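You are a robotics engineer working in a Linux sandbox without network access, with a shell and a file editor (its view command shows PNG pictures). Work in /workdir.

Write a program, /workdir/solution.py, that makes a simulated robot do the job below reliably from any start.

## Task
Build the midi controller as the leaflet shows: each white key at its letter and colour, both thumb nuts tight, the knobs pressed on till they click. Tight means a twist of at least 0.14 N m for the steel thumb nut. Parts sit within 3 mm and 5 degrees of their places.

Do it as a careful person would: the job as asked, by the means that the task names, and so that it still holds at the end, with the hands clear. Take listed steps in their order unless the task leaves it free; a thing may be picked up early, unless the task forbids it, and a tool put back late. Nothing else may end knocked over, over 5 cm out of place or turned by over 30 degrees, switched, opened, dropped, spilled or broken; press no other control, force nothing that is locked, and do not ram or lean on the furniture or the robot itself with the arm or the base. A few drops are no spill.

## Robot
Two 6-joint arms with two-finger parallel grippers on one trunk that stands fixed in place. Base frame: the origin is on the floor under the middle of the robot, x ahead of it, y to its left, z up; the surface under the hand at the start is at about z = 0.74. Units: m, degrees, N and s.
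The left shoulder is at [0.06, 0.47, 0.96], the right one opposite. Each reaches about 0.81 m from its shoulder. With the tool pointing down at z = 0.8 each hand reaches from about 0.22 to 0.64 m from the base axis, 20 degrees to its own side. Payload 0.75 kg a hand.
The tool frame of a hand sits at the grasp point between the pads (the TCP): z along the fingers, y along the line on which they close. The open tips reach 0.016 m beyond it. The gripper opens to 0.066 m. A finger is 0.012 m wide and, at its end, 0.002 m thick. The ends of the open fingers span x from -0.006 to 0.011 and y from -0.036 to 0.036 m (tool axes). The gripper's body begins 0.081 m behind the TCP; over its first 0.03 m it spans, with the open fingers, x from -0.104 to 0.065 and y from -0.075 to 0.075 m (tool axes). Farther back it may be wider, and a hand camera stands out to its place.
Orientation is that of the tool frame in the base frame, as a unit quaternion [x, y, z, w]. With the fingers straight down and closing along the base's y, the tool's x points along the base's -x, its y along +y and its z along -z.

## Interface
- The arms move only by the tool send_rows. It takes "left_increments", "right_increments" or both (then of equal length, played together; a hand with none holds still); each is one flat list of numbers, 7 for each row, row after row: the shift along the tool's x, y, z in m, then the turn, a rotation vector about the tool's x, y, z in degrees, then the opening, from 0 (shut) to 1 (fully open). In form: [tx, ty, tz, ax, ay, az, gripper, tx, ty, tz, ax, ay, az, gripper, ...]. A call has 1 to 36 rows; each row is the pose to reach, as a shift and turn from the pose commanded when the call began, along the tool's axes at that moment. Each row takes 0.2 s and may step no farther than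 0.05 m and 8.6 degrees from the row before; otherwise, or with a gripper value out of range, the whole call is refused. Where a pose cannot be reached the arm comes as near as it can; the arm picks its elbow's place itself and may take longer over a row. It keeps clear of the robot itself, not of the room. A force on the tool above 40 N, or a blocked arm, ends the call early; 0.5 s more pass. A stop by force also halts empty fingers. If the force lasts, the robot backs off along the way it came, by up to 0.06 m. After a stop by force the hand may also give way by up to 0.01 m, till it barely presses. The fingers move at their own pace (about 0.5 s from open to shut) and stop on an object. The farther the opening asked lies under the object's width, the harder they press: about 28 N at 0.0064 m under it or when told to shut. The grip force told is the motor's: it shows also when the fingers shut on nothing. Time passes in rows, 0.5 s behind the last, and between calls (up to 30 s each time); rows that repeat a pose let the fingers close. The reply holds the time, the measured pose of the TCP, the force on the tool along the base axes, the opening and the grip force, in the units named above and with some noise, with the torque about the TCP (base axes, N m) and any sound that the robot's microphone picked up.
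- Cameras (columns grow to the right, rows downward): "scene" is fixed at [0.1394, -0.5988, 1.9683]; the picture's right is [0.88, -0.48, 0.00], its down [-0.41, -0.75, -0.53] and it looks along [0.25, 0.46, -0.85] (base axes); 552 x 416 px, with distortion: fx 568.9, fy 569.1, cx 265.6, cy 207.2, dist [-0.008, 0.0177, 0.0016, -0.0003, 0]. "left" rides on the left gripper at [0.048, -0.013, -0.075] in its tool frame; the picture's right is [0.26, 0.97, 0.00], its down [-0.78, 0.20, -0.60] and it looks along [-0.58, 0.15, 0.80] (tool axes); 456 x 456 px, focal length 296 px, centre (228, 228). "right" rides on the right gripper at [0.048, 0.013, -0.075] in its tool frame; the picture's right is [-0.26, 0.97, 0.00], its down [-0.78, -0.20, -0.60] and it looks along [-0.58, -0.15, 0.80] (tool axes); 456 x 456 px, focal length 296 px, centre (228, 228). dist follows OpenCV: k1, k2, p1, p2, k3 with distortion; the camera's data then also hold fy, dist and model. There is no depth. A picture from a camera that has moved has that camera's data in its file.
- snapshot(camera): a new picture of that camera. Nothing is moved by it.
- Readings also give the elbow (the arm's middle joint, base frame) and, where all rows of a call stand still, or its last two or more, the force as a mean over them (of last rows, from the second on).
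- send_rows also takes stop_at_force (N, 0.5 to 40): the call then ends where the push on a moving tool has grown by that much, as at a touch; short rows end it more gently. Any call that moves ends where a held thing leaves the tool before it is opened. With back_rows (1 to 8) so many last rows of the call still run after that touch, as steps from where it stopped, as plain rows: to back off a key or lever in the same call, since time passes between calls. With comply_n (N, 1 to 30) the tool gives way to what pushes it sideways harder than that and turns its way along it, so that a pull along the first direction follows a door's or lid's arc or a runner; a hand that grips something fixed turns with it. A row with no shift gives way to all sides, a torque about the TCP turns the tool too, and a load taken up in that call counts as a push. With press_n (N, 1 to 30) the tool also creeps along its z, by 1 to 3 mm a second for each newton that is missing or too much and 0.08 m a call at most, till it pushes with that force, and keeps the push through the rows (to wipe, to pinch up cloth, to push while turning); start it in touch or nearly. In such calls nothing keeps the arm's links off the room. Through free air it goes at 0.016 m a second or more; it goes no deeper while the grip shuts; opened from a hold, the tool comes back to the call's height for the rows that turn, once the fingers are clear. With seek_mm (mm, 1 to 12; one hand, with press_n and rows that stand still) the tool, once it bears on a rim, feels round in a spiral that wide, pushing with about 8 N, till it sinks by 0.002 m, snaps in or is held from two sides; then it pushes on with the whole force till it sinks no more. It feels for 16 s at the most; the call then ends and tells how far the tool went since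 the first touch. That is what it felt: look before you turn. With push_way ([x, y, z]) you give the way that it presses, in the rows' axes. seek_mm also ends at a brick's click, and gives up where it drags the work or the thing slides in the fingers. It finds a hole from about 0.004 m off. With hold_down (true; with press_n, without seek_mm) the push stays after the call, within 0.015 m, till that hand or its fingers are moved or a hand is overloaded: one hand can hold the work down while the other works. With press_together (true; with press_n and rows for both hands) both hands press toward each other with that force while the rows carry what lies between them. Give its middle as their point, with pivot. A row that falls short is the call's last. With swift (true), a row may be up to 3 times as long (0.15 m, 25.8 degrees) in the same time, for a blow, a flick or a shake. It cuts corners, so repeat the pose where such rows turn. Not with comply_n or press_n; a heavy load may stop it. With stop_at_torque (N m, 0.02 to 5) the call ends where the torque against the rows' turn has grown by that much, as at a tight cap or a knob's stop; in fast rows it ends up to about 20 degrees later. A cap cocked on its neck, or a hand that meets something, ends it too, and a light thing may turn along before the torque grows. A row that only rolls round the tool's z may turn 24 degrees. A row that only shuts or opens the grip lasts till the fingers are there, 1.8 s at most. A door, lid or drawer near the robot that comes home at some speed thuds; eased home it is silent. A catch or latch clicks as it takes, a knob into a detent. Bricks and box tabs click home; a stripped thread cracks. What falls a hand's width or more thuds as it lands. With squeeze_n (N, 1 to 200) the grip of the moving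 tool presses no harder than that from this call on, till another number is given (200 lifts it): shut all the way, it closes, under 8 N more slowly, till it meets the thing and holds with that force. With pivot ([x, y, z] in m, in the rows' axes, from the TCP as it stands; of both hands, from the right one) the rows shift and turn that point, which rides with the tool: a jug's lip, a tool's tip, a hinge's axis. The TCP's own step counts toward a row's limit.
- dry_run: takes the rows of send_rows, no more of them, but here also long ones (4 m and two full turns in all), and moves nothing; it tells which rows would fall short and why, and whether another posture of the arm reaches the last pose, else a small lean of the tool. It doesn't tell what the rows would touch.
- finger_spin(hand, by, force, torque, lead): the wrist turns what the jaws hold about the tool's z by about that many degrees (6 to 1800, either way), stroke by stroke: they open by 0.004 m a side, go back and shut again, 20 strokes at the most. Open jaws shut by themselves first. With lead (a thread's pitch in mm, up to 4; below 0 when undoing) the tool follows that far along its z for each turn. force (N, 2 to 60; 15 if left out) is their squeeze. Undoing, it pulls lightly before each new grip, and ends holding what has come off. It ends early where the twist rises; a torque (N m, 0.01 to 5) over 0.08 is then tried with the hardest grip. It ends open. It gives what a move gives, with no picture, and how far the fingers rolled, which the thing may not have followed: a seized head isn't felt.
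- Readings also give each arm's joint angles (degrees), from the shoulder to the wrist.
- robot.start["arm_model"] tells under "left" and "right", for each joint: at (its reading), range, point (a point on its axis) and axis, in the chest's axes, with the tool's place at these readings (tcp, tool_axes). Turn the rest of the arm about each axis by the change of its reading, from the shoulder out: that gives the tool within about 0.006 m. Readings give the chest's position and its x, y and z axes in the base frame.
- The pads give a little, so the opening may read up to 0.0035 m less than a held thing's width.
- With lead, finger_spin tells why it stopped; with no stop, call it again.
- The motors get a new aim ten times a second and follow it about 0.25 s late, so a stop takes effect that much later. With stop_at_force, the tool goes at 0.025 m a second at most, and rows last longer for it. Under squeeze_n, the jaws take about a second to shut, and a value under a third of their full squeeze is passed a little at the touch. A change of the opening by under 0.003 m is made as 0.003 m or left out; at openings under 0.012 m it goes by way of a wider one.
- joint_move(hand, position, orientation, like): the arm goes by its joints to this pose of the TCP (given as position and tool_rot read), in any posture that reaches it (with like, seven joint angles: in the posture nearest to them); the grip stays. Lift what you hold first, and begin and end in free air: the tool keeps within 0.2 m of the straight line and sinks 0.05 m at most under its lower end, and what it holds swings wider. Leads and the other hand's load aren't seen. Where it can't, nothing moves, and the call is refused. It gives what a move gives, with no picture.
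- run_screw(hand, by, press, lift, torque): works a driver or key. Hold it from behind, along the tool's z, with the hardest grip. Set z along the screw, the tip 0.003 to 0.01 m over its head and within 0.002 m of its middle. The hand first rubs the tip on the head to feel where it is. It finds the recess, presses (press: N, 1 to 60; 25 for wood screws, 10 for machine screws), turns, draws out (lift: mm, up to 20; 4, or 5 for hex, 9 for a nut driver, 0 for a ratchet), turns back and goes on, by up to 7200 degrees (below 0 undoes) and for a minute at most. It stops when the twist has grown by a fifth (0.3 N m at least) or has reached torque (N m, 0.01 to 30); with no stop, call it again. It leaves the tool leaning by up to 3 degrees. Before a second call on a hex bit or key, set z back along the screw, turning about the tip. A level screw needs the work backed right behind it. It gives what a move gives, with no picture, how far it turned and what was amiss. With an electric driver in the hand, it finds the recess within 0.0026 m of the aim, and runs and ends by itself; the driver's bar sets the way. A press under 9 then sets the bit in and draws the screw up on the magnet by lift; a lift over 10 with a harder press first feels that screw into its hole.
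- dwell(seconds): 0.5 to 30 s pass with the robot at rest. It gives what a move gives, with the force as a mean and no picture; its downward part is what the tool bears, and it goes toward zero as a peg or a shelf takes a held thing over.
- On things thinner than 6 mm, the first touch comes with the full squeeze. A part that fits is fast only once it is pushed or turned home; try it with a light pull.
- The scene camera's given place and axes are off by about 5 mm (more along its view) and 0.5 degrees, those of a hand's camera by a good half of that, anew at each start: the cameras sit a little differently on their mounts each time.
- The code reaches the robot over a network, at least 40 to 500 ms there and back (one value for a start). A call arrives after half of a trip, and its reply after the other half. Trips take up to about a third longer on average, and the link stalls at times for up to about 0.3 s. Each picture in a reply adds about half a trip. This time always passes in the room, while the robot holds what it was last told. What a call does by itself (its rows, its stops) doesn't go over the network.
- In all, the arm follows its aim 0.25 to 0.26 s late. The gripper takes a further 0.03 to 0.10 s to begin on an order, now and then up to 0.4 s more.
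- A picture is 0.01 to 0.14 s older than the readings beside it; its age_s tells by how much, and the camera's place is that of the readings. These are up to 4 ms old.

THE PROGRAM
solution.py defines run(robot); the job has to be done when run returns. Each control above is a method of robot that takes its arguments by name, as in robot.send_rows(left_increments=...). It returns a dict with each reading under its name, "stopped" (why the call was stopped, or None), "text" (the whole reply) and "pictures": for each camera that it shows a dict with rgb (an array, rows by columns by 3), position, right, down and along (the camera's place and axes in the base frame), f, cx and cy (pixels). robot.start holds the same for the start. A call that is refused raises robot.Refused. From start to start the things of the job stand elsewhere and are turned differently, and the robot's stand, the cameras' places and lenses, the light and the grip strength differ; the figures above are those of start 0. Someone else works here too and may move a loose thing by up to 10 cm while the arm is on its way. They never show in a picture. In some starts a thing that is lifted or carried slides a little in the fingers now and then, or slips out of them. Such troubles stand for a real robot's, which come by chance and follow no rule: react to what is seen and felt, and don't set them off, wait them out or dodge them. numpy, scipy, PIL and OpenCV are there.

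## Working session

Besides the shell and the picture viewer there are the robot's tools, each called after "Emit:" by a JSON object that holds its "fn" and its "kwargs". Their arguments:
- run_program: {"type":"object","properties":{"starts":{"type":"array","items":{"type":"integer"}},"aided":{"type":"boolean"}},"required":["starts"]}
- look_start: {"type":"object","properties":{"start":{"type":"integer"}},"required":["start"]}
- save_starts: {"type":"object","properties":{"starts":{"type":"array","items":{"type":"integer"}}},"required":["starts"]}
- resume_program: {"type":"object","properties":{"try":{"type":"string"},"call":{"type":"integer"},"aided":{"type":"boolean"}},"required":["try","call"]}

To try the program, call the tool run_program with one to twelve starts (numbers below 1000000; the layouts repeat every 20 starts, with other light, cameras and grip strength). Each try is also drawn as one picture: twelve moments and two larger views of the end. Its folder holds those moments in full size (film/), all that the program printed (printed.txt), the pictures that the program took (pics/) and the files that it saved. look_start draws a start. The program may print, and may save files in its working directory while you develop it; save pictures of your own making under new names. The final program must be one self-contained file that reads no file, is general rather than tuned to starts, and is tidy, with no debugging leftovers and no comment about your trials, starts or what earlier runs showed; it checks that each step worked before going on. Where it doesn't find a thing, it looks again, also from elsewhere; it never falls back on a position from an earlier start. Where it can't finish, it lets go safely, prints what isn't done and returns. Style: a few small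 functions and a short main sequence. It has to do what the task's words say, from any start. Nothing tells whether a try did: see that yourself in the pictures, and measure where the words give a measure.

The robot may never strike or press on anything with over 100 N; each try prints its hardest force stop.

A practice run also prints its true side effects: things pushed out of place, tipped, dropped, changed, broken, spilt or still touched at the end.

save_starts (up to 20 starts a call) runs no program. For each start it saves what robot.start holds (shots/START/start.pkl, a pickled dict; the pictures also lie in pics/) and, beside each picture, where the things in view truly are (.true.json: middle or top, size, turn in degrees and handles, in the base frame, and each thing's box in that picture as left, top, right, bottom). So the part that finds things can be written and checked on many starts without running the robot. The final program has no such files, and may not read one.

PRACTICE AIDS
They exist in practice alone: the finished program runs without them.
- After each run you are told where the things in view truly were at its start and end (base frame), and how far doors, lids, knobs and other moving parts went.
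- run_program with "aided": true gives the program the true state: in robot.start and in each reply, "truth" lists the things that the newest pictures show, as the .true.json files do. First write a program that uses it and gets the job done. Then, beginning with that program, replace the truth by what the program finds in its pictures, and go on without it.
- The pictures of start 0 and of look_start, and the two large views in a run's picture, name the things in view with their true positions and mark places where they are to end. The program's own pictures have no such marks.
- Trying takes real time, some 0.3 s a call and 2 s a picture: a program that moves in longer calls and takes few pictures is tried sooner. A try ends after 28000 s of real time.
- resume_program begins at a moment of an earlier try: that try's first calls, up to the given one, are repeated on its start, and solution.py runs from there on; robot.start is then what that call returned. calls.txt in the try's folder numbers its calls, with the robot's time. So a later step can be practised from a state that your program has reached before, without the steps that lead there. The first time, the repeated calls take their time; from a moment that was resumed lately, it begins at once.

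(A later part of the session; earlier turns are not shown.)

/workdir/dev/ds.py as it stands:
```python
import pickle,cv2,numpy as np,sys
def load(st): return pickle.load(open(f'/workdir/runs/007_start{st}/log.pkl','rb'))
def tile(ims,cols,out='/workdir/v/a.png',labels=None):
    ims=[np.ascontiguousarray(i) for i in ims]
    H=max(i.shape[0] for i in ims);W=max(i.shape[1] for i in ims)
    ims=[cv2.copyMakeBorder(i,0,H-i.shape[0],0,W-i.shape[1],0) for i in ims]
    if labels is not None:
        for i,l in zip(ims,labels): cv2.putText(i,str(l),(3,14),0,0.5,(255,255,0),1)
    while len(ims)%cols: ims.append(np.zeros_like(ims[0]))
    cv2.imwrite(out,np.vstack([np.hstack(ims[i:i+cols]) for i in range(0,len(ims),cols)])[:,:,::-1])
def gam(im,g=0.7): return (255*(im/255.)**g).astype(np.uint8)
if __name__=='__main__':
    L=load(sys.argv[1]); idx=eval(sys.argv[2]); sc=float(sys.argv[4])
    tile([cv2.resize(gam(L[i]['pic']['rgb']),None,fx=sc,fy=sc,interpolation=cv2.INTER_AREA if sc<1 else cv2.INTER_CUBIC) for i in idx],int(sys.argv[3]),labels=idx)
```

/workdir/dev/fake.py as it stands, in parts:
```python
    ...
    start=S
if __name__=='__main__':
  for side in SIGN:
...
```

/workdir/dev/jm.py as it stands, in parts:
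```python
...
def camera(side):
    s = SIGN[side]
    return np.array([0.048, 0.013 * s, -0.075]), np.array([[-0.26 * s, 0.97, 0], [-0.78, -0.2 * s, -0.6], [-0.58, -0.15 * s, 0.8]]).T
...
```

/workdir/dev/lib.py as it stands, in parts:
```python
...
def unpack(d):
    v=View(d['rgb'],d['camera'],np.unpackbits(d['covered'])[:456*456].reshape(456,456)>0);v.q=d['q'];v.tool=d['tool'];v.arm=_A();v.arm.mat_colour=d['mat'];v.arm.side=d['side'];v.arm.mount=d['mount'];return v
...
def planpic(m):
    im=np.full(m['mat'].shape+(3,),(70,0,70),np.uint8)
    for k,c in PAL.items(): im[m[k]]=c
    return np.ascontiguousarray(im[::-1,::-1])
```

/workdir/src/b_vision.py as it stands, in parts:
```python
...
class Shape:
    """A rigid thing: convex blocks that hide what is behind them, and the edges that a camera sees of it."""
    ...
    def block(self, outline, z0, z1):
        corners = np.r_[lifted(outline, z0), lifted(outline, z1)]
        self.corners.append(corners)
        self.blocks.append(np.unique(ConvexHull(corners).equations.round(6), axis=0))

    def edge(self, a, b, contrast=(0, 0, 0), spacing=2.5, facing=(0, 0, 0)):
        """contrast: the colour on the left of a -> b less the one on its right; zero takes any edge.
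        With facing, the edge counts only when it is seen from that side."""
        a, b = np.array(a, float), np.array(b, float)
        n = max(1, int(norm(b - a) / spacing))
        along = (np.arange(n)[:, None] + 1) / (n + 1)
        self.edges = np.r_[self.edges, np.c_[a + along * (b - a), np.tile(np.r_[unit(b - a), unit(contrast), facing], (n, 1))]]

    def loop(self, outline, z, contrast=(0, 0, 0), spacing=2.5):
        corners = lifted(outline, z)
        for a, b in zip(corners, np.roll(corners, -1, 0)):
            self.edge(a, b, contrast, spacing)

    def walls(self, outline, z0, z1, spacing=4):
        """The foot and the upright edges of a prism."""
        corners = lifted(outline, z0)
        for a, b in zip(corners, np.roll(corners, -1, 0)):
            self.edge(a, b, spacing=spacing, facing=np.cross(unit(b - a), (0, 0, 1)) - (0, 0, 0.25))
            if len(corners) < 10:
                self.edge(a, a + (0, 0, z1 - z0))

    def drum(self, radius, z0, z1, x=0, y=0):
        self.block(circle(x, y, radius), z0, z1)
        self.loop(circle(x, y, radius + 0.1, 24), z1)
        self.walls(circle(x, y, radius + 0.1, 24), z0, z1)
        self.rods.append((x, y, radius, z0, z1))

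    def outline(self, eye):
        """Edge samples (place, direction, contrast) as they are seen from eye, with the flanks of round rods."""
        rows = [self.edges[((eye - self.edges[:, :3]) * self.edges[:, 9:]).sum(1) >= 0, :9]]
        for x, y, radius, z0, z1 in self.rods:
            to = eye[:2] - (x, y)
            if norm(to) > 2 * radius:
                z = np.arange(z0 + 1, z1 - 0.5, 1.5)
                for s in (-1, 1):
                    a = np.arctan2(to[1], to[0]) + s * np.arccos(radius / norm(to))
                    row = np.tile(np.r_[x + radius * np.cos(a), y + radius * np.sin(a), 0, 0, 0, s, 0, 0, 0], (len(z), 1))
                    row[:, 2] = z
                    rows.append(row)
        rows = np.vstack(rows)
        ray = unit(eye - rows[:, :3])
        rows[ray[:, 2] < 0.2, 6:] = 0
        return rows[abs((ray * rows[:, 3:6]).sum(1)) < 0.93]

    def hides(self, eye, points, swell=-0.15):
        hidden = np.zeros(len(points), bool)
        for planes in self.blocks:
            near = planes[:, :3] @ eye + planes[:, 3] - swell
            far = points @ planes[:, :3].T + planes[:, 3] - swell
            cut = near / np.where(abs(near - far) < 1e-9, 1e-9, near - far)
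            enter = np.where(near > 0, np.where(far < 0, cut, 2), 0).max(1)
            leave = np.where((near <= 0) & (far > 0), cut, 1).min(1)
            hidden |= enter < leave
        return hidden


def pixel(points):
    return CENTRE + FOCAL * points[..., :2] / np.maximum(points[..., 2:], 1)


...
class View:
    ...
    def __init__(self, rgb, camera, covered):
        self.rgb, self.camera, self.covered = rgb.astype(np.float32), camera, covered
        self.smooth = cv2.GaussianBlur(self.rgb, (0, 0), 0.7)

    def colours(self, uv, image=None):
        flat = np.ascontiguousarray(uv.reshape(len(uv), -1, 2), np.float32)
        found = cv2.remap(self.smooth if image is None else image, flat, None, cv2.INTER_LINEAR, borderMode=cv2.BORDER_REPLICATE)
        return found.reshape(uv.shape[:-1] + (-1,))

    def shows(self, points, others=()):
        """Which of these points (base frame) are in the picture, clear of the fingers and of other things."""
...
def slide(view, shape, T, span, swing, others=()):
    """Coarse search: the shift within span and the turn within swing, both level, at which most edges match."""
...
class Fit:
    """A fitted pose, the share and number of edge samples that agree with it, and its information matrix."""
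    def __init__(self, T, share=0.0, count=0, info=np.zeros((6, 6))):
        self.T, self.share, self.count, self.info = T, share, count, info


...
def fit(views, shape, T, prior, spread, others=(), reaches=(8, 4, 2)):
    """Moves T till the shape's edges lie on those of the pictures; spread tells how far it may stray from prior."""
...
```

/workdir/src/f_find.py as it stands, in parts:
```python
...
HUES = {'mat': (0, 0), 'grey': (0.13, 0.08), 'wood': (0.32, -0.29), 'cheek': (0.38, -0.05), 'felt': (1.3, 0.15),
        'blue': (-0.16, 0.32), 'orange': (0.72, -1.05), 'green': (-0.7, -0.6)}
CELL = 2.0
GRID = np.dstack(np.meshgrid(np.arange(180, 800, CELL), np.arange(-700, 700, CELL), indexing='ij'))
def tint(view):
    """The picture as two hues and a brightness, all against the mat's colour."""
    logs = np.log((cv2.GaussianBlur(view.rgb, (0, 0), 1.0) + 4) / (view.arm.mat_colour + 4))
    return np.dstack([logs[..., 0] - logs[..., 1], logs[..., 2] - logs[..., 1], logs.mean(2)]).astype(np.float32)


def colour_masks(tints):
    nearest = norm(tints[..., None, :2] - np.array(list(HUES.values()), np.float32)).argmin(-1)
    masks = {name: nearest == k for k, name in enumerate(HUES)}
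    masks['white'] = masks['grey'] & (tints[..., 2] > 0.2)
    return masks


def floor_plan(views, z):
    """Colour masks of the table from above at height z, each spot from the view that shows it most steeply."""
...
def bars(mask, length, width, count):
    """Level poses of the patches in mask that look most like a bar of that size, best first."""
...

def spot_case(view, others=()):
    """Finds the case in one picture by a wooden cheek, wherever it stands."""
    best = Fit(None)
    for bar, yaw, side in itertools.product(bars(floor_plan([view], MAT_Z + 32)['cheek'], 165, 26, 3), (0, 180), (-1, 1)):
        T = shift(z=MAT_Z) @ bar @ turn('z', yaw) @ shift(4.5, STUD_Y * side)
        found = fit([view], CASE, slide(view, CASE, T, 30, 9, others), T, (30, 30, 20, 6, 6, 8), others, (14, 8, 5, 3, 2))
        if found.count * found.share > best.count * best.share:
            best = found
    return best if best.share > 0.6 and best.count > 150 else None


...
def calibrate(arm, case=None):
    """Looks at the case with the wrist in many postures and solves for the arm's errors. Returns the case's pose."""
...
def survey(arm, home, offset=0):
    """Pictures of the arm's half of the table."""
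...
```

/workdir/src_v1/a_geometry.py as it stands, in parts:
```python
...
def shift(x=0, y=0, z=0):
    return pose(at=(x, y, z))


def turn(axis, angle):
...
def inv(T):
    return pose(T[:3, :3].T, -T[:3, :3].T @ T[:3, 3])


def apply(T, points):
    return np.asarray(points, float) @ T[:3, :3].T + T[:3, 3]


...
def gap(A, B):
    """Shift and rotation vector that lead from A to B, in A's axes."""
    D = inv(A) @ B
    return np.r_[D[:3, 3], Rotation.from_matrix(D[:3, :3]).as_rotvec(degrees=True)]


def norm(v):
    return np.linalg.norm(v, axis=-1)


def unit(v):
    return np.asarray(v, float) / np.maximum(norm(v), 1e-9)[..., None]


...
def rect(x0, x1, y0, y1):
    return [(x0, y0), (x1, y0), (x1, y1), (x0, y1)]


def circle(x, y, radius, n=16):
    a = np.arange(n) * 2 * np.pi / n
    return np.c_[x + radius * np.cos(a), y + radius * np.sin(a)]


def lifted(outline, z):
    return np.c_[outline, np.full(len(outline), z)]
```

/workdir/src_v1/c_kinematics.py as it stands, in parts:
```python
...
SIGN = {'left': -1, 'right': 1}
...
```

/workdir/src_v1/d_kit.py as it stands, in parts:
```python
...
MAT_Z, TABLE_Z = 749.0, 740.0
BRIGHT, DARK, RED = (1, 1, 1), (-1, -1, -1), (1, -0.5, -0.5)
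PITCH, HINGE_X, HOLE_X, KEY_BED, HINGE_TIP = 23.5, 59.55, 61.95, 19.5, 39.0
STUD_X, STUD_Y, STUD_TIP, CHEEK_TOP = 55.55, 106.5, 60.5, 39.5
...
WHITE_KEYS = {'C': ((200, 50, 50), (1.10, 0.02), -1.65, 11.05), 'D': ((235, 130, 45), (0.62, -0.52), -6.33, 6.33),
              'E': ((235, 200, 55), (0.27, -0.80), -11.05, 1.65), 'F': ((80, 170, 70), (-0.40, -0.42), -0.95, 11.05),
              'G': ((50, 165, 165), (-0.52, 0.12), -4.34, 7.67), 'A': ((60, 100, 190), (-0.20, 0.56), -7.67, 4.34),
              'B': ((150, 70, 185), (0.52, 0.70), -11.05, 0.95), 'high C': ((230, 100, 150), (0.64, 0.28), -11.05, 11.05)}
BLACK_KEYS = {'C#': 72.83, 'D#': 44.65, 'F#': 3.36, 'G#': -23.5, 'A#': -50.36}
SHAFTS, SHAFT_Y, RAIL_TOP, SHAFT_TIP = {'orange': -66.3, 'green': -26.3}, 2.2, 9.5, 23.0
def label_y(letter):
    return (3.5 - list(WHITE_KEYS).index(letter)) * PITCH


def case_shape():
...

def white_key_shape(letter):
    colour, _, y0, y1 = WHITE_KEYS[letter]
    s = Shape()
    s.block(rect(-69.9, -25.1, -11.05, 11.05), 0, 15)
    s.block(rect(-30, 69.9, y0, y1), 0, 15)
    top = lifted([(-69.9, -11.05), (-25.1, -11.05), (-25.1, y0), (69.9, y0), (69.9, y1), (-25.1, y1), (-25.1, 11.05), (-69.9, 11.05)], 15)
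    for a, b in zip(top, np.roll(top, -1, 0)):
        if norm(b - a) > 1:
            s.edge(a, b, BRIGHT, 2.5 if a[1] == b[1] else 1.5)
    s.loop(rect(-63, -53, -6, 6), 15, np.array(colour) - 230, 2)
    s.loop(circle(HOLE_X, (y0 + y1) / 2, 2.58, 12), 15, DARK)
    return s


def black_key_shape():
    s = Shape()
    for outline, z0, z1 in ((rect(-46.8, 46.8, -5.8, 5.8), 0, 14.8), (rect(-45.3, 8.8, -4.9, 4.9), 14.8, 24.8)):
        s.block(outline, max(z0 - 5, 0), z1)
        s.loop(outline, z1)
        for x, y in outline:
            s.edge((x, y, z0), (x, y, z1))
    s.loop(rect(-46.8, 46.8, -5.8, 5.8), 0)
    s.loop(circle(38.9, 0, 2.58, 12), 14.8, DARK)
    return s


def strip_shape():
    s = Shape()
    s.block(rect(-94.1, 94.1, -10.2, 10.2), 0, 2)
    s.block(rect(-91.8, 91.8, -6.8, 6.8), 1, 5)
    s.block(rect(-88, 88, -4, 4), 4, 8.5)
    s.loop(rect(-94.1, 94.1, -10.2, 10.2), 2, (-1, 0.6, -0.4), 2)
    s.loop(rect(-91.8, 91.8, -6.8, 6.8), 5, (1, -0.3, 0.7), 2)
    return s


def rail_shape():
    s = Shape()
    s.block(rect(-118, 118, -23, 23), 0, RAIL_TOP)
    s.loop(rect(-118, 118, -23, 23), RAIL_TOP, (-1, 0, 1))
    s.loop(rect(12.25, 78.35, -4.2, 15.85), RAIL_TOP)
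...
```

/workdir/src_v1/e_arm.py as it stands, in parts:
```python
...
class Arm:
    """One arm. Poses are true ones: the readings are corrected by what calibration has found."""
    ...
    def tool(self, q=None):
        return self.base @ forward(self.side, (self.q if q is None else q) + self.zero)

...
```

```bash
cd /workdir; python3 - <<'E'
s=open('src/d_kit.py').read()
a=s.index("def white_key_shape");
s=s[:a]+'''def white_key_shape(letter):
    colour, _, y0, y1 = WHITE_KEYS[letter]
    s = Shape()
    s.block(rect(-69.9, -25.1, -11.05, 11.05), 0, 15)
    s.block(rect(-30, 69.9, y0, y1), 0, 15)
    outline = list(dict.fromkeys([(-69.9, -11.05), (-25.1, -11.05), (-25.1, y0), (69.9, y0), (69.9, y1), (-25.1, y1), (-25.1, 11.05), (-69.9, 11.05)]))
    top = lifted(outline, 15)
    for a, b in zip(top, np.roll(top, -1, 0)):
        s.edge(a, b, BRIGHT, 2.5 if a[1] == b[1] else 1.5)
    s.walls(outline, 0, 15, 6)
    s.loop(rect(-63, -53, -6, 6), 15, np.array(colour) - 230, 2)
    s.loop(circle(HOLE_X, (y0 + y1) / 2, 2.58, 12), 15, DARK)
    return s


def black_key_shape():
    s = Shape()
    s.block(rect(-46.8, 46.8, -5.8, 5.8), 0, 14.8)
    s.block(rect(-45.3, 8.8, -4.9, 4.9), 10, 24.8)
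    s.loop(rect(-46.8, 46.8, -5.8, 5.8), 14.8)
    s.loop(rect(-45.3, 8.8, -4.9, 4.9), 24.8)
    s.walls(rect(-46.8, 46.8, -5.8, 5.8), 0, 14.8, 2.5)
    for x, y in rect(-45.3, 8.8, -4.9, 4.9):
        s.edge((x, y, 14.8), (x, y, 24.8))
    s.loop(circle(38.9, 0, 2.58, 12), 14.8, DARK)
    return s


def strip_shape():
    s = Shape()
    s.block(rect(-94.1, 94.1, -10.2, 10.2), 0, 2)
    s.block(rect(-91.8, 91.8, -6.8, 6.8), 1, 5)
    s.block(rect(-88, 88, -4, 4), 4, 8.5)
    s.loop(rect(-94.1, 94.1, -10.2, 10.2), 2, (-1, 0.6, -0.4), 2)
    s.loop(rect(-91.8, 91.8, -6.8, 6.8), 5, (1, -0.3, 0.7), 2)
    return s


def rail_shape():
    s = Shape()
    s.block(rect(-118, 118, -23, 23), 0, RAIL_TOP)
    s.loop(rect(-118, 118, -23, 23), RAIL_TOP, (-1, 0, 1))
    s.walls(rect(-118, 118, -23, 23), 0, RAIL_TOP, 8)
    s.loop(rect(12.25, 78.35, -4.2, 15.85), RAIL_TOP, spacing=1.5)
    for x in (-STUD_Y, STUD_Y):
        s.loop(circle(x, 0, 3.28, 14), RAIL_TOP, DARK)
    for x in SHAFTS.values():
        s.block(circle(x, SHAFT_Y, 2.76, 8), RAIL_TOP - 1, SHAFT_TIP)
        s.loop(circle(x, SHAFT_Y, 2.76, 8), SHAFT_TIP - 0.3)
    return s


def round_shape(drums, holes):
    s = Shape()
    for radius, z0, z1 in drums:
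        s.drum(radius, z0, z1)
    for z in holes:
        s.loop(circle(0, 0, 3.1, 16)[::1 if z else -1], z, DARK if z else BRIGHT)
    return s


CASE = case_shape()
UPRIGHT = [np.eye(4)]
TIPPED = [turn('x', a) for a in (22, -22, 90, -90, 180)]
ROLLED = [turn('x', 180)] + [turn('z', a) @ turn('y', 90) for a in range(0, 180, 30)]


class Part:
    """kind is white, black, strip, rail, nut or knob; seat is its place in the case; T is where it is, if known."""

    def __init__(self, name, kind, shape, colour, seat):
        self.name, self.kind, self.shape, self.colour, self.seat = name, kind, shape, colour, seat
        self.round = kind in ('nut', 'knob')
        self.corners = np.vstack(shape.corners)
        self.middle = (self.corners.min(0) + self.corners.max(0)) / 2
        spots = np.random.default_rng(0).uniform(self.corners.min(0), self.corners.max(0), (400, 3))
        self.inside = spots[shape.contains(spots, -0.9)][:60]
        self.T, self.seated = None, False


def kit():
    """The parts in the leaflet's order."""
    across = turn('z', -90)
    rail = shift(STUD_X, 0, CHEEK_TOP) @ across
    parts = [Part('contact strip', 'strip', strip_shape(), 'strip', shift(-22.5, 0, 9) @ across)]
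    parts += [Part(letter + ' key', 'white', white_key_shape(letter), 'white', shift(HINGE_X - HOLE_X, label_y(letter), KEY_BED))
              for letter in WHITE_KEYS]
    parts += [Part(name + ' key', 'black', black_key_shape(), 'black', shift(HINGE_X - 38.9, y, KEY_BED)) for name, y in BLACK_KEYS.items()]
    parts += [Part('control rail', 'rail', rail_shape(), 'blue', rail)]
    parts += [Part(side + ' thumb nut', 'nut', round_shape([(7, 0, 5), (10, 5, 16)], (0, 16)), 'steel', rail @ shift(STUD_Y * SIGN[side], 0, RAIL_TOP))
              for side in SIGN]
    parts += [Part(colour + ' knob', 'knob', round_shape([(9, 0, 17)], (0,)), colour, rail @ shift(x, SHAFT_Y, RAIL_TOP + 3))
              for colour, x in SHAFTS.items()]
    return parts


'''
s=s.replace("DARK if z else BRIGHT","DARK")
open('src/d_kit.py','w').write(s)
s=open('src/b_vision.py').read()
s=s.replace('''    def hides(self''','''    def contains(self, points, swell=0):
        return np.any([(points @ planes[:, :3].T + planes[:, 3]).max(1) < swell for planes in self.blocks], axis=0)

    def hides(self''')
s=s.replace("        rows[ray[:, 2] < 0.2, 6:] = 0\n","        rows[abs(ray[:, 2]) < 0.2, 6:] = 0\n")
open('src/b_vision.py','w').write(s)

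s=open('src/f_find.py').read()
s=s.replace('''    """The picture as two hues and a brightness, all against the mat's colour."""
    logs = np.log((cv2.GaussianBlur(view.rgb, (0, 0), 1.0) + 4) / (view.arm.mat_colour + 4))
    return np.dstack([logs[..., 0] - logs[..., 1], logs[..., 2] - logs[..., 1], logs.mean(2)]).astype(np.float32)
''','''    """The picture as two hues and a brightness, all against the mat's colour."""
    if view.tints is None:
        logs = np.log((cv2.GaussianBlur(view.rgb, (0, 0), 1.0) + 4) / (view.arm.mat_colour + 4))
        view.tints = np.dstack([logs[..., 0] - logs[..., 1], logs[..., 2] - logs[..., 1], logs.mean(2)]).astype(np.float32)
    return view.tints
''')
s=s.replace('''    masks['white'] = masks['grey'] & (tints[..., 2] > 0.2)
''','''    masks['white'] = masks['grey'] & (tints[..., 2] > 0.2)
    masks['black'] = (norm(tints[..., :2] - HUES['grey']) < 0.25) & (tints[..., 2] < -0.55)
    masks['strip'] = masks['grey'] & (tints[..., 2] > -0.4) | masks['green']
    masks['steel'] = masks['grey'] & (tints[..., 2] > -0.9)
''')
a=s.index("def spot_case")
s=s[:a]+'''def best_views(views, points, others, count):
    """The views that show these points best: whole, near and from above."""
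    def worth(view):
        to = view.camera[:3, 3] - points.mean(0)
        return view.shows(points, others).mean() ** 2 * (0.3 + unit(to)[2]) / norm(to)
    near = [(worth(view), k) for k, view in enumerate(views) if norm(view.camera[:3, 3] - points.mean(0)) < 480]
    return [views[k] for value, k in sorted(near, reverse=True)[:count] if value > 0.25 * max(near)[0] > 0]


def tints_at(views, points, others):
    found = [view.colours(pixel(apply(inv(view.camera), points))[None], tint(view))[0][view.shows(points, others)] for view in views]
    return np.vstack(found)


def colour_match(part, T, views, others):
    """How well the colours agree with the part at T, from 0 to 1; a white key's label has to be its own."""
    tints = tints_at(views, apply(T, part.inside), others)
    match = colour_masks(tints)['grey' if part.kind == 'white' else part.colour].mean() if len(tints) else 0
    if part.kind == 'white':
        match *= len(tints) and np.percentile(tints[:, 2], 75) > 0.2
        label = tints_at([v for v in views if (v.camera[:3, 3] - T[:3, 3]) @ T[:3, 2] > 40],
                         apply(T, [(x, y, 15) for x in (-61, -58, -55) for y in (-4.4, 4.4)]), others)
        if len(label) > 2:
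            hue = unit(np.median(label[:, :2], 0) - HUES['grey'])
            nearest = max(WHITE_KEYS, key=lambda letter: hue @ unit(np.array(WHITE_KEYS[letter][1]) - HUES['grey']))
            match *= 1 if nearest + ' key' == part.name else 0.3
    return match


def refine(part, views, T, others, span=8, swing=8):
    """Fits the part near T. The result's score tells how surely it is there."""
    views = best_views(views, apply(T, part.inside), others, 3)
    if not views:
        return Fit(T)
    middle = shift(*part.middle)
    T = slide(views[0], part.shape, T, span, 0.1 if part.round else swing, others)
    found = fit(views, part.shape, T, T, (8, 8, 8, 12, 6 + 6 * part.round, 8), others, (7, 4, 3, 2))
    found.score = found.share * min(1, found.count / 40) * colour_match(part, found.T, views, others)
    return found


def resting(part, rest, ground):
    """The part turned by rest, with its middle over the origin and its lowest point at height ground."""
    return shift(*-apply(rest, part.middle)[:2], ground - apply(rest, part.corners)[:, 2].min()) @ rest


def search(part, views, plan, others, ground):
    """Looks for the part, first upright and then in any other way it can lie."""
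    mask = plan[part.colour] & (heights(others, 3) == 0)
    size = np.ptp(part.corners, axis=0)
    spots = bars(mask, size[0], size[1] * (0.75 if part.kind in ('white', 'strip') else 1.2), 10 if part.kind == 'white' else 5)
    best = Fit(None)
    for rests in (UPRIGHT, ROLLED if part.round else TIPPED):
        for spot, rest in itertools.product(spots, rests):
            for yaw in (0,) if part.round and rest[2, 2] else (0, 180):
                T = spot @ turn('z', yaw) @ resting(part, rest, ground(spot[:2, 3]))
                best = max(best, refine(part, views, T, others), key=lambda found: found.score)
        if best.score > 0.65 and not part.round:
            break
    return best


def cells(points):
    return np.clip(((points[..., :2] - GRID[0, 0]) / CELL).round().astype(int), 0, np.array(GRID.shape[:2]) - 1)


def heights(things, margin=0):
    """The tops of these (shape, pose) pairs on the plan's grid; zero where there is none."""
    top = np.zeros(GRID.shape[:2], np.float32)
    blocks = [apply(T, corners) for shape, T in things for corners in shape.corners]
    for corners in sorted(blocks, key=lambda corners: corners[:, 2].max()):
        hull = cv2.convexHull(cells(corners)[:, ::-1].astype(np.int32))
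        cv2.fillConvexPoly(top, hull, float(corners[:, 2].max()))
        if margin:
            cv2.polylines(top, [hull], True, float(corners[:, 2].max()), int(2 * margin / CELL))
    return top


def mat_outline(plan):
    """The mat with its rim, as a mask on the plan's grid."""
    green = cv2.morphologyEx(plan['mat'].astype(np.uint8), cv2.MORPH_OPEN, np.ones((3, 3), np.uint8))
    labels, stats = cv2.connectedComponentsWithStats(cv2.dilate(green, np.ones((3, 3), np.uint8)))[1:3]
    box = cv2.minAreaRect(np.argwhere(labels == 1 + stats[1:, cv2.CC_STAT_AREA].argmax())[:, ::-1].astype(np.int32))
    return cv2.fillConvexPoly(np.zeros(green.shape, np.uint8), cv2.boxPoints(box).round().astype(np.int32), 1) > 0


'''+s[a:]
s=s.replace("    masks['white'] =","    masks['mat'] = masks['mat'] & (tints[..., 2] > -0.6)\n    masks['white'] =")
s=s.replace("    middle = shift(*part.middle)\n","")
open('src/f_find.py','w').write(s)
s=open('src/b_vision.py').read()
s=s.replace("self.smooth = cv2.GaussianBlur(self.rgb, (0, 0), 0.7)","self.smooth, self.tints = cv2.GaussianBlur(self.rgb, (0, 0), 0.7), None")
s=s.replace("self.T, self.share, self.count, self.info = T, share, count, info","self.T, self.share, self.count, self.info, self.score = T, share, count, info, 0.0")
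open('src/b_vision.py','w').write(s)
E
cd dev; cat > c4.py <<'E'
from lib import *
import json
STAND={0:(0,0),10:(0,0),12:(0,0),1:(-50,0),11:(-50,0),14:(-50,0),2:(-100,-150),4:(0,-50),6:(0,-50),5:(-100,0),9:(-100,-50),16:(-100,-50),15:(-100,-100),17:(-100,-100),19:(-100,-100)}
def truth(st):
    d={}
    for f in glob.glob(f'/workdir/shots/{st%20}/pics/*.true.json'):
        for t in json.load(open(f))['things']: d[t['name'],tuple(t['centre'])]=t
    return list(d.values())
def survey_data(st,run='009'):
    d=pickle.load(open(f'/workdir/runs/{run}_start{st}/survey.pkl','rb'))
    dx,dy=STAND.get(st%20,(-50,-100))
    return [unpack(v) for v in d['views']],d['case'],shift(575+dx,40+dy,749)@inv(d['case'])
if __name__=='__main__':
  ims=[]
  for st in eval(sys.argv[1]):
    V,case,toT=survey_data(st);t0=time.time()
    plan=floor_plan(V,MAT_Z+10);mat=mat_outline(floor_plan(V,MAT_Z));ground=lambda p:MAT_Z if mat[tuple(cells(p))] else TABLE_Z
    P=kit();others=[(CASE,case)];TT=truth(st);im=planpic(plan);s=''
    for p in sorted(P,key=lambda p:-np.ptp(p.corners,axis=0)[0]):
        f=search(p,V,plan,others,ground)
        if f.T is None: s+=f' [{p.name} none]';continue
        p.T=f.T;others.append((p.shape,f.T));c=apply(toT@f.T,p.middle)
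        t=min(TT,key=lambda t:norm(np.array(t['centre'])*1000-c));e=norm(np.array(t['centre'])*1000-c);tilt=np.degrees(np.arccos(f.T[2,2]))
        same=t['name'].replace('low ','')==p.name.lower() or p.kind in ('black','nut','rail') and p.kind in t['name']
        s+=f' {p.name[:3]}{f.score*100:.0f}'+(f'/t{tilt:.0f}' if tilt>4 else '')+('' if e<4 and same and abs(tilt-t.get('tilt',0))<5 else f'<{c.round()}>' if e>12 else f'!({e:.0f},{t.get("tilt")},{t["name"]})')
    print(st,f'{time.time()-t0:.0f}s',s)
    h=heights(others)>0;cv2.drawContours(im,cv2.findContours(h[::-1,::-1].astype(np.uint8),cv2.RETR_LIST,1)[0],-1,(255,0,255),1);cv2.drawContours(im,cv2.findContours(mat[::-1,::-1].astype(np.uint8),cv2.RETR_LIST,1)[0],-1,(0,255,255),1);ims.append(im)
  tile(ims,2,out=sys.argv[2])
E
(OMP_NUM_THREADS=1 python3 c4.py "[0,1,2,3,4,6]" ../v/a.png > /tmp/o1 &  OMP_NUM_THREADS=1 python3 c4.py "[7,8,13,14,15,18]" ../v/b.png > /tmp/o2; wait); cat /tmp/o1 /tmp/o2
```

```text
0 29s  con55 con70 C k86 D k87 E k77 F k81 G k80 A k89 B k86 hig79/t20 C# 83 D# 82 F# 76 G# 72 A# 70 lef95<[ 407. -150.  757.]> rig82 ora61<[ 453. -249.  757.]> gre84<[ 449. -290.  757.]>
1 27s  con60 con71 C k86 D k92 E k77 F k73 G k81 A k90 B k98 hig87/t5 C# 83 D# 80 F# 76 G# 73 A# 47/t180<[279. 215. 748.]> lef80 rig17/t84<[227. 396. 750.]> ora61<[ 407. -238.  757.]> gre88<[ 338. -294.  758.]>
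2 35s  con60 con63/t164!(9,0,contact strip) C k86 D k86 E k75 F k70/t6 G k76 A k90 B k99 hig88/t5 C# 63/t180!(7,0,black key) D# 55 F# 35/t7 G# 15/t88<[525. 615. 747.]> A# 55 lef98<[ 287. -309.  758.]> rig23/t102<[707. 304. 749.]> ora46<[ 282. -349.  758.]> gre76<[ 332. -457.  757.]>
7 31s  con63 con66 C k84 D k86 E k74 F k74/t5 G k86 A k90 B k98 hig86/t6 C# 88 D# 88 F# 75 G# 73 A# 51/t12!(6,0,black key) lef78 rig74<[ 375. -277.  756.]> ora51<[ 391. -333.  757.]> gre90<[ 523. -448.  747.]>
8 28s  con73/t175<[308. -48. 746.]> con82/t177!(7,0,contact strip) C k85 D k90 E k78 F k74/t8 G k83 A k89 B k87 hig83/t5!(2,0,high c key) C# 82 D# 79 F# 73 G# 69 A# 53/t179<[ 281. -495.  750.]> lef78<[ 376. -278.  757.]> rig35/t86<[227. 172. 750.]> ora67<[ 306. -317.  748.]> gre78/t94<[ 406. -429.  749.]>
13 29s  con56 con68 C k84/t5 D k86 E k87!(4,0,e key) F k71!(4,0,f key) G k80!(4,0,g key) A k88 B k83 hig80!(5,0,high c key) C# 84 D# 81 F# 78 G# 74 A# 61/t161<[165. 488. 753.]> lef81 rig78<[ 395. -292.  757.]> ora79/t90<[ 298. -328.  749.]> gre80/t11<[ 393. -423.  747.]>
14 37s  con56 con81/t178!(6,0,contact strip) C k85 D k88 E k82 F k84!(6,0,f key) G k68 A k91 B k98 hig67 C# 81 D# 82 F# 74 G# 64/t170!(5,0,black key) A# 59/t168<[168. -65. 753.]> lef95<[ 316. -189.  757.]> rig39/t85<[ 219. -180.  751.]> ora65<[ 327. -234.  756.]> gre84/t94<[ 396. -336.  749.]>Traceback (most recent call last):
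  File "/workdir/dev/c4.py", line 20, in <module>
    f=search(p,V,plan,others,ground)
  File "/workdir/src/f_find.py", line 122, in search
    best = max(best, refine(part, views, T, others), key=lambda found: found.score)
                     ~~~~~~^^^^^^^^^^^^^^^^^^^^^^^^
  File "/workdir/src/f_find.py", line 103, in refine
    found.score = found.share * min(1, found.count / 40) * colour_match(part, found.T, views, others)
                                                           ~~~~~~~~~~~~^^^^^^^^^^^^^^^^^^^^^^^^^^^^^^
  File "/workdir/src/f_find.py", line 87, in colour_match
    label = tints_at([v for v in views if (v.camera[:3, 3] - T[:3, 3]) @ T[:3, 2] > 40],
                     apply(T, [(x, y, 15) for x in (-61, -58, -55) for y in (-4.4, 4.4)]), others)
  File "/workdir/src/f_find.py", line 78, in tints_at
    return np.vstack(found)
           ~~~~~~~~~^^^^^^^
    return _nx.concatenate(arrs, 0, dtype=dtype, casting=casting)
           ~~~~~~~~~~~~~~~^^^^^^^^^^^^^^^^^^^^^^^^^^^^^^^^^^^^^^^
ValueError: need at least one array to concatenate
Traceback (most recent call last):
  File "/workdir/dev/c4.py", line 20, in <module>
    f=search(p,V,plan,others,ground)
  File "/workdir/src/f_find.py", line 122, in search
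    best = max(best, refine(part, views, T, others), key=lambda found: found.score)
                     ~~~~~~^^^^^^^^^^^^^^^^^^^^^^^^
  File "/workdir/src/f_find.py", line 103, in refine
    found.score = found.share * min(1, found.count / 40) * colour_match(part, found.T, views, others)
                                                           ~~~~~~~~~~~~^^^^^^^^^^^^^^^^^^^^^^^^^^^^^^
  File "/workdir/src/f_find.py", line 87, in colour_match
    label = tints_at([v for v in views if (v.camera[:3, 3] - T[:3, 3]) @ T[:3, 2] > 40],
  File "/workdir/src/f_find.py", line 78, in tints_at
    return np.vstack(found)
           ~~~~~~~~~^^^^^^^
ValueError: need at least one array to concatenate
```

```bash
cd /workdir/dev; python3 - <<'E'
from c4 import *
ims=[]
for st in (1,2,8,14):
    V,case,toT=survey_data(st);plan=floor_plan(V,MAT_Z+10);im=planpic(plan)
    im[plan['black'][::-1,::-1]]=(0,0,160);im[(plan['steel']&~plan['white']&~plan['black'])[::-1,::-1]]=(150,150,150)
    ims.append(cv2.resize(im,None,fx=1.3,fy=1.3,interpolation=0))
tile(ims,2)
E
```

```text
(no output)
```

View /workdir/v/a.png

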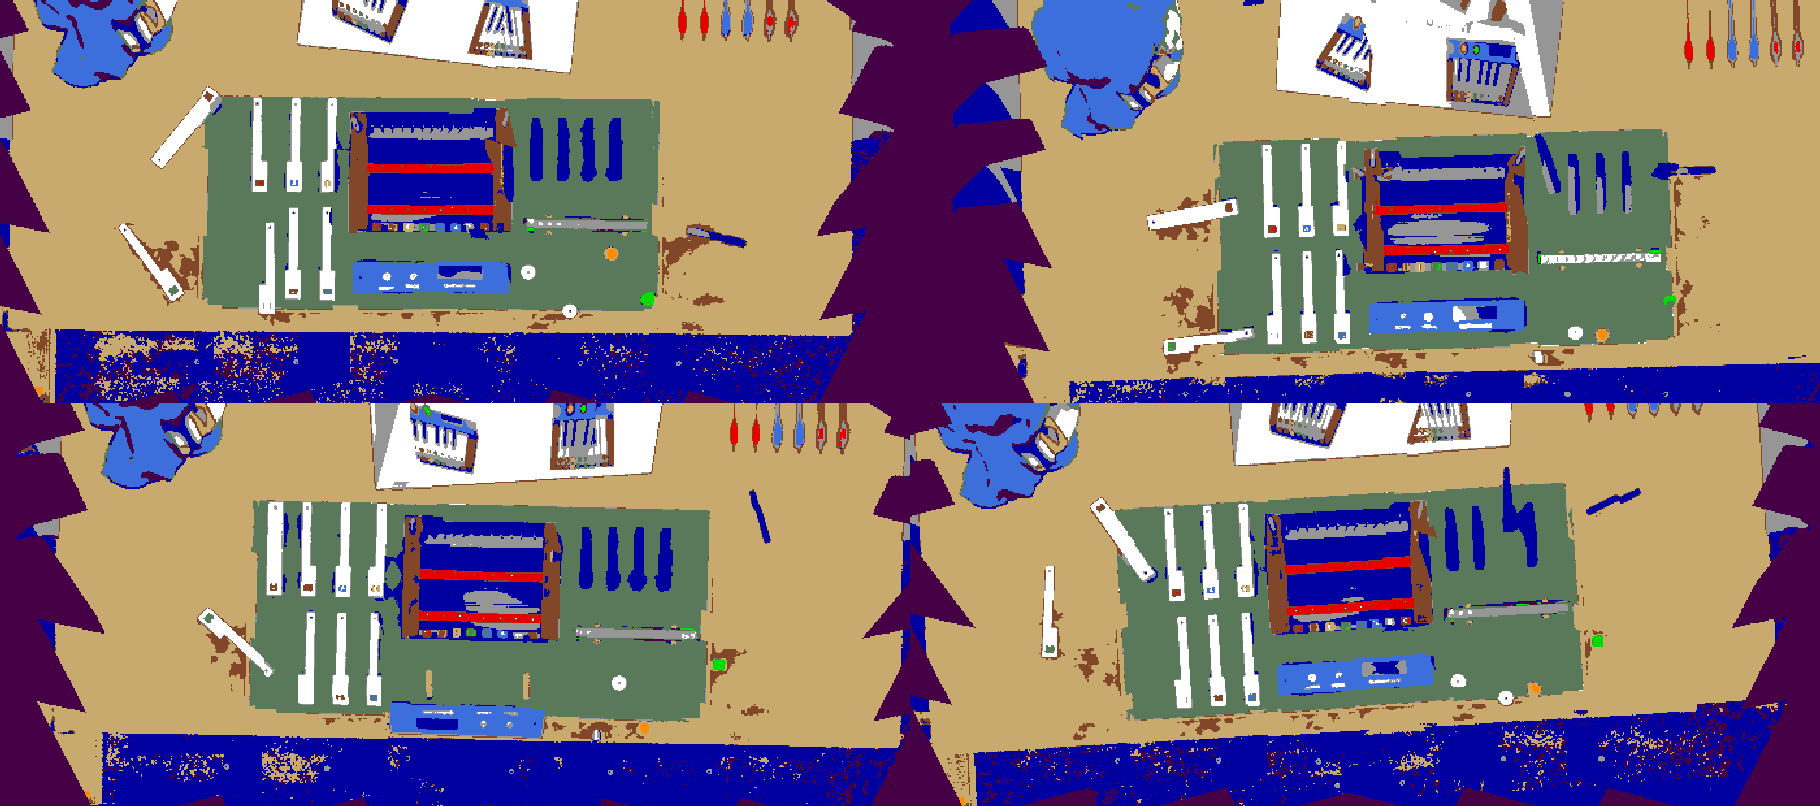

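```bash
cd /workdir/dev; cat > c5.py <<'E'
from lib import *
import json
def pics(run,side):
    out=[]
    for f in sorted(glob.glob(f'/workdir/runs/{run}/pics/*_{side}.json'))[1:]:
        p=json.load(open(f));p['rgb']=cv2.imread(f[:-5]+'.png')[:,:,::-1];out.append(p)
    return out
class Replay:
    def __init__(s,run,st):
        s.start=pickle.load(open(f'/workdir/shots/{st}/start.pkl','rb'));s.P={k:pics(run,k) for k in SIGN}
    def snapshot(s,camera): return {'pictures':{camera:s.P[camera].pop(0)}}
if __name__=='__main__':
  for st,side in ((13,'left'),(3,'right'),(8,'right'),(0,'left')):
    r=Replay(f'009_start{st}',st);a=Arm(r,side);a.travel=lambda *x:None
    d=pickle.load(open(f'/workdir/runs/009_start{st}/survey.pkl','rb'));a.camera_bias=d['bias'][side=='right']
    S=[];so=solve_errors
    def spy(arm,s,c): S[:]=s;return so(arm,s,c)
    import lib;lib.solve_errors=spy
    case=calibrate(a,d['case']);lib.solve_errors=so
    for q,seen,w in S:
        g=gap(seen,inv(a.tool(q)@a.mount)@case);print('   ',g,(w@g).round(1))
E
python3 c5.py 2>&1 | cut -c1-150
```

```text
0 [62. 27. 56. -0. 98. 62.] 0.9 501 [-12.4 -19.2  15.4   3.4  -8.1  -1.8]
1 [62. 27. 56. -0. 98. 62.] 0.91 529 [-0.3  1.9  0.8  0.  -0.2  0.3]
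2 [62. 27. 56. -0. 98. 62.] 0.93 560 [-0.7  0.5  0.3 -0.2 -0.  -0. ]
3 [62. 27. 56. -0. 98. 62.] 0.93 561 [-0.9 -1.2  0.4 -0.3  0.3 -0.2]
4 [62. 27. 56. -0. 98. 62.] 0.92 571 [ 0.8  0.3 -0.6 -0.4  0.1  0.1]
5 [62. 27. 56. -0. 98. 62.] 0.92 500 [-0.1 -0.2  0.2  0.2 -0.3  0. ]
6 [62. 27. 56. -0. 98. 62.] 0.9 582 [-0.2  0.2  0.   0.2 -0.1  0.1]
8 [62. 27. 56. -0. 98. 62.] 0.89 585 [-0.6  0.3 -0.3  0.  -0.2 -0.1]
9 [62. 27. 56. -0. 98. 62.] 0.91 520 [ 0.3 -0.6  0.  -0.3 -0.1 -0.1]
10 [62. 27. 56. -0. 98. 62.] 0.92 556 [ 0.2 -0.3 -0.2 -0.4 -0.1 -0.1]
11 [62. 27. 56. -0. 98. 62.] 0.94 563 [ 0.1  0.4 -0.1 -0.1 -0.   0. ]
calibrated 12 1.43 [ 0.  -0.3 -0.1  6.2 -0.   1.1 -1.1 -3.  -4.3  0.1  0.   0.  21.2 45.2  2.3  0.5 -0.2 -0.5]
    [ 2.38  3.83  0.21  4.7  -6.72  0.35] [-0.1  3.5 -0.7  9.2 -5.   1.1]
    [-0.13 -0.69 -0.02 -0.26  0.07 -0.03] [-0.9 -2.   0.3 -1.7  0.1 -0.3]
    [-0.02 -0.03  0.16 -0.11  0.1  -0.07] [ 0.6 -0.2  0.5 -0.4  0.4 -0.8]
    [-0.04  0.12 -0.18  0.04  0.17  0.04] [-0.3  0.4 -0.9  0.   0.7  0.4]
    [ 0.17  0.08 -0.02  0.09 -0.07 -0.01] [ 1.3  0.7 -0.5  0.5 -0.3 -0.1]
    [-0.44 -0.11  0.39  0.17 -0.03 -0.04] [-1.4 -0.3  1.6  1.3 -0.1 -0.3]
    [-0.03 -0.02 -0.15 -0.13  0.16 -0.02] [-0.1  0.1 -0.7 -0.8  0.6 -0.2]
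    [ 0.04 -0.19 -0.11 -0.12  0.02 -0.04] [ 0.  -0.1 -0.1 -0.6  0.1 -0.4]
    [ 0.45 -0.3   0.21 -0.09  0.07  0.1 ] [ 3.4 -1.8  0.9 -0.7  0.5  1.1]
    [-0.11  0.39  0.18  0.22  0.04  0.06] [-0.5  1.4  0.1  0.9  0.2  0.7]
    [-0.12  0.3   0.24  0.3   0.05  0.07] [-0.4  1.2  0.1  0.8  0.4  0.7]
    [-0.03 -0.31  0.03  0.11  0.02 -0.01] [-0.2 -1.7 -0.1  0.6  0.1 -0.2]
0 [27.  3. 96.  0. 82. 26.] 0.91 614 [ 0.8  3.4  1.8  0.7  0.2 -0.2]
1 [27.  3. 96.  0. 82. 26.] 0.9 540 [ 1.7  1.1 -0.1 -0.4 -0.1 -0. ]
2 [27.  3. 96.  0. 82. 26.] 0.94 602 [-0.3 -0.3 -1.1  0.3 -0.3  0.1]
3 [27.  3. 96.  0. 82. 26.] 0.93 508 [-0.2  0.3 -0.2 -0.3 -0.2 -0. ]
4 [27.  3. 96.  0. 82. 26.] 0.92 546 [ 0.6  1.3  0.5 -0.1 -0.1 -0.1]
5 [27.  3. 96.  0. 82. 26.] 0.91 483 [ 0.   0.6 -0.3  0.4 -0.  -0. ]
6 [27.  3. 96.  0. 82. 26.] 0.9 614 [-0.5 -1.3  0.4 -0.2  0.2 -0. ]
7 [27.  3. 96.  0. 82. 26.] 0.86 456 [-0.6  0.  -1.1 -0.1  0.   0.2]
8 [27.  3. 96.  0. 82. 26.] 0.92 553 [ 0.3 -0.5  0.2  0.3  0.  -0. ]
9 [27.  3. 96.  0. 82. 26.] 0.92 514 [-0.3  0.4  0.9 -0.   0.2 -0.1]
10 [27.  3. 96.  0. 82. 26.] 0.89 524 [ 0.2  1.1 -0.7  0.5  0.1 -0.1]
11 [27.  3. 96.  0. 82. 26.] 0.93 554 [-0.  -0.3  0.  -0.1  0.  -0. ]
calibrated 13 1.33 [ -0.    0.5  -0.9  -3.3  -2.4   2.6  -0.5  -0.7  -1.    0.1  -0.2  -0.1 -34.4   5.1   0.9  -0.1   0.2  -0.9]
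    [ 0.39  0.27 -0.44 -0.04  0.15 -0.02] [ 1.9  1.4 -1.1 -0.1  0.5 -0.1]
    [-0.45 -0.4   0.11 -0.38  0.    0.1 ] [-3.4 -1.6 -0.5 -1.9 -0.2  1.2]
    [ 0.03  0.15  0.04  0.07 -0.04 -0.  ] [ 0.2  1.   0.3  0.5 -0.2 -0. ]
    [ 0.05  0.06  0.48 -0.26  0.08 -0.05] [ 0.2  1.6  0.9 -1.2  0.5 -0.5]
    [0.52 0.01 0.2  0.18 0.14 0.03] [ 4.2 -0.1  0.7  0.7  0.5  0.3]
    [-0.3  -0.69 -0.17  0.09  0.09  0.1 ] [-2.2 -3.9 -0.9  0.1  0.3  0.8]
    [-0.14 -0.47  0.38 -0.3   0.03  0.06] [-1.  -2.6  1.  -1.2 -0.1  0.6]
    [ 0.31  0.82 -0.4   0.1  -0.07  0.  ] [ 0.4  5.2 -1.4  0.7 -0.4  0. ]
    [ 0.04 -0.43  0.63  0.11  0.19 -0.08] [ 1.5 -0.6  2.2  1.2  1.1 -0.6]
    [-0.05  0.34 -0.05 -0.23 -0.02  0.01] [-0.4  1.4 -0.4 -0.9 -0.1  0.1]
    [ 0.32 -0.24 -0.72  0.01 -0.19  0.04] [ 0.7 -1.6 -2.7  0.1 -1.   0.4]
    [-0.06 -1.12  0.76 -0.46 -0.1   0.06] [-3.6 -1.2  0.  -2.5 -0.5  0.5]
    [ 0.02  0.2  -0.03  0.1  -0.03  0.03] [ 0.2  1.4 -0.1  0.3 -0.1  0.4]
0 [38. -5. 90. -0. 95. 38.] 0.89 586 [0.1 2.1 1.1 0.1 0.4 0.4]
1 [38. -5. 90. -0. 95. 38.] 0.91 536 [ 1.9  1.3 -0.8  0.2  0.1 -0. ]
2 [38. -5. 90. -0. 95. 38.] 0.93 573 [ 1.5 -1.2  0.2  0.3 -0.   0. ]
3 [38. -5. 90. -0. 95. 38.] 0.92 495 [ 0.4  0.  -0.  -0.1 -0.4 -0. ]
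4 [38. -5. 90. -0. 95. 38.] 0.91 526 [ 0.7  0.2  0.  -0.  -0.1 -0. ]
5 [38. -5. 90. -0. 95. 38.] 0.9 472 [0.4 0.6 0.4 0.  0.1 0.1]
6 [38. -5. 90. -0. 95. 38.] 0.91 605 [ 0.1 -0.5  0.1 -0.2 -0.  -0.1]
7 [38. -5. 90. -0. 95. 38.] 0.87 451 [-0.2  0.2 -0.  -0.3 -0.2 -0. ]
8 [38. -5. 90. -0. 95. 38.] 0.92 537 [ 1.2  0.1  0.1 -0.  -0.1  0. ]
9 [38. -5. 90. -0. 95. 38.] 0.92 498 [-0.6  0.3  0.5  0.1  0.2 -0. ]
10 [38. -5. 90. -0. 95. 38.] 0.9 571 [-0.1  0.4 -1.   0.4  0.2 -0.1]
11 [38. -5. 90. -0. 95. 38.] 0.9 533 [ 0.2  0.   0.1 -0.1 -0.2 -0. ]
calibrated 13 1.14 [ -0.   -0.2   0.1  -0.4  -2.3   1.   -2.4   2.2  -1.8  -0.3   0.2   0.2 -16.5  31.3   2.3  -0.1   0.3  -1.1]
    [ 0.06  0.08 -0.39  0.04  0.15  0.01] [-0.   0.2 -1.   0.   0.5  0.1]
    [ 0.13 -0.47  0.74 -0.17 -0.12  0.06] [ 0.8 -1.4  2.  -0.9 -0.5  0.7]
    [ 0.29  0.16  0.08 -0.04 -0.01  0.02] [ 2.3  0.9  0.4 -0.4 -0.   0.2]
    [ 0.04  0.24 -0.02 -0.06 -0.06 -0.04] [ 0.2  1.2 -0.4 -0.2 -0.2 -0.4]
    [0.06 0.22 0.29 0.15 0.15 0.01] [0.6 0.9 1.1 0.5 0.5 0.1]
    [-0.56  0.02  0.07  0.02  0.1   0.05] [-2.8  0.  -0.1 -0.1  0.3  0.4]
    [-0.2  -0.52 -0.18 -0.12 -0.05 -0.06] [-1.8 -2.8 -0.9 -0.7  0.  -0.7]
    [-0.04  0.34  0.11  0.03  0.04 -0.02] [ 0.4  2.   0.3  0.3  0.3 -0.2]
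    [ 0.14 -0.24  0.03  0.18  0.13  0.01] [ 1.3 -1.   0.   1.1  0.5  0.1]
    [-0.94 -0.06  0.01  0.    0.09 -0.03] [-7.   0.  -0.   0.1  0.2 -0.3]
    [ 0.45 -0.17 -0.41 -0.12 -0.2   0.  ] [ 2.3 -1.  -1.5 -0.4 -0.9  0. ]
    [ 0.26 -0.46  0.9  -0.39 -0.26  0.07] [-0.6  0.1  1.2 -1.4 -1.   0.7]
    [-0.11 -0.02  0.    0.07  0.16  0.01] [-0.7 -0.1 -0.3  0.3  0.5  0.1]
0 [52. 19. 76.  0. 86. 52.] 0.93 571 [ 0.2  1.4 -0.3  0.1  0.2  0.1]
1 [52. 19. 76.  0. 86. 52.] 0.92 547 [-0.3  0.2  0.4  0.1  0.1 -0.1]
2 [52. 19. 76.  0. 86. 52.] 0.93 574 [-0.7  1.3  0.4 -0.   0.   0.1]
3 [52. 19. 76.  0. 86. 52.] 0.93 553 [ 0.2  1.6 -0.9 -0.1  0.4 -0.1]
4 [52. 19. 76.  0. 86. 52.] 0.88 540 [ 0.8 -0.   0.4  0.1 -0.2 -0. ]
5 [52. 19. 76.  0. 86. 52.] 0.92 508 [ 0.1  0.  -0.  -0.  -0.   0. ]
6 [52. 19. 76.  0. 86. 52.] 0.9 581 [ 0.3 -0.3 -0.1 -0.2  0.2 -0. ]
7 [52. 19. 76.  0. 86. 52.] 0.91 497 [ 0.  -0.2 -0.4 -0.  -0.  -0.1]
8 [52. 19. 76.  0. 86. 52.] 0.89 597 [ 0.3 -0.3 -0.1 -0.  -0.   0. ]
9 [52. 19. 76.  0. 86. 52.] 0.94 535 [-0.2 -0.3 -0.2 -0.  -0.1 -0.1]
10 [52. 19. 76.  0. 86. 52.] 0.92 571 [-0.   0.1 -0.1 -0.1 -0.1 -0. ]
11 [52. 19. 76.  0. 86. 52.] 0.94 581 [ 0.   0.2  0.3 -0.1  0.1 -0. ]
calibrated 13 0.65 [  0.    0.2   0.2  -3.4  -1.3   0.4   1.5  -1.9   4.2  -0.2  -0.1  -0.1 -12.8  -7.3  -0.5   0.2  -0.3  -1.3]
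    [ 0.37  0.02  0.02  0.03  0.14 -0.  ] [ 2.8 -0.1 -0.1 -0.1  0.4 -0. ]
    [-0.17 -0.12  0.    0.01 -0.1  -0.04] [-1.5 -0.4 -0.   0.3 -0.3 -0.5]
    [ 0.2   0.02 -0.08 -0.12  0.04 -0.04] [ 1.5  0.3 -0.3 -0.6  0.1 -0.5]
    [ 0.1   0.12 -0.11 -0.03  0.11  0.01] [ 0.7  0.6 -0.6 -0.1  0.4  0.1]
    [-0.03 -0.16 -0.    0.07 -0.1   0.  ] [-0.4 -0.7 -0.5  0.4 -0.3  0. ]
    [-0.52 -0.07  0.02 -0.05  0.1  -0.01] [-2.4 -0.2 -0.4 -0.3  0.6 -0. ]
    [-0.03 -0.02 -0.09 -0.01  0.08 -0.03] [-0.1  0.  -0.5 -0.1  0.2 -0.4]
    [-0.04  0.26  0.26  0.08 -0.07  0.02] [ 0.1  0.3  0.8  0.6 -0.4  0.2]
    [-0.18  0.04  0.31 -0.01  0.01  0.03] [-0.2  0.1  1.3 -0.2  0.1  0.3]
    [-0.24  0.19  0.19  0.   -0.01  0.02] [-1.9  0.4  0.7  0.   0.   0.2]
    [0.01 0.22 0.18 0.01 0.08 0.03] [ 0.8  0.7  0.5 -0.2  0.4  0.3]
    [ 0.01 -0.05  0.11  0.07  0.14 -0.  ] [ 0.4 -0.3  0.2  0.3  0.4 -0. ]
    [-0.   -0.2  -0.21  0.09 -0.12  0.01] [-0.2 -0.7 -1.2  0.3 -0.5  0.2]
```

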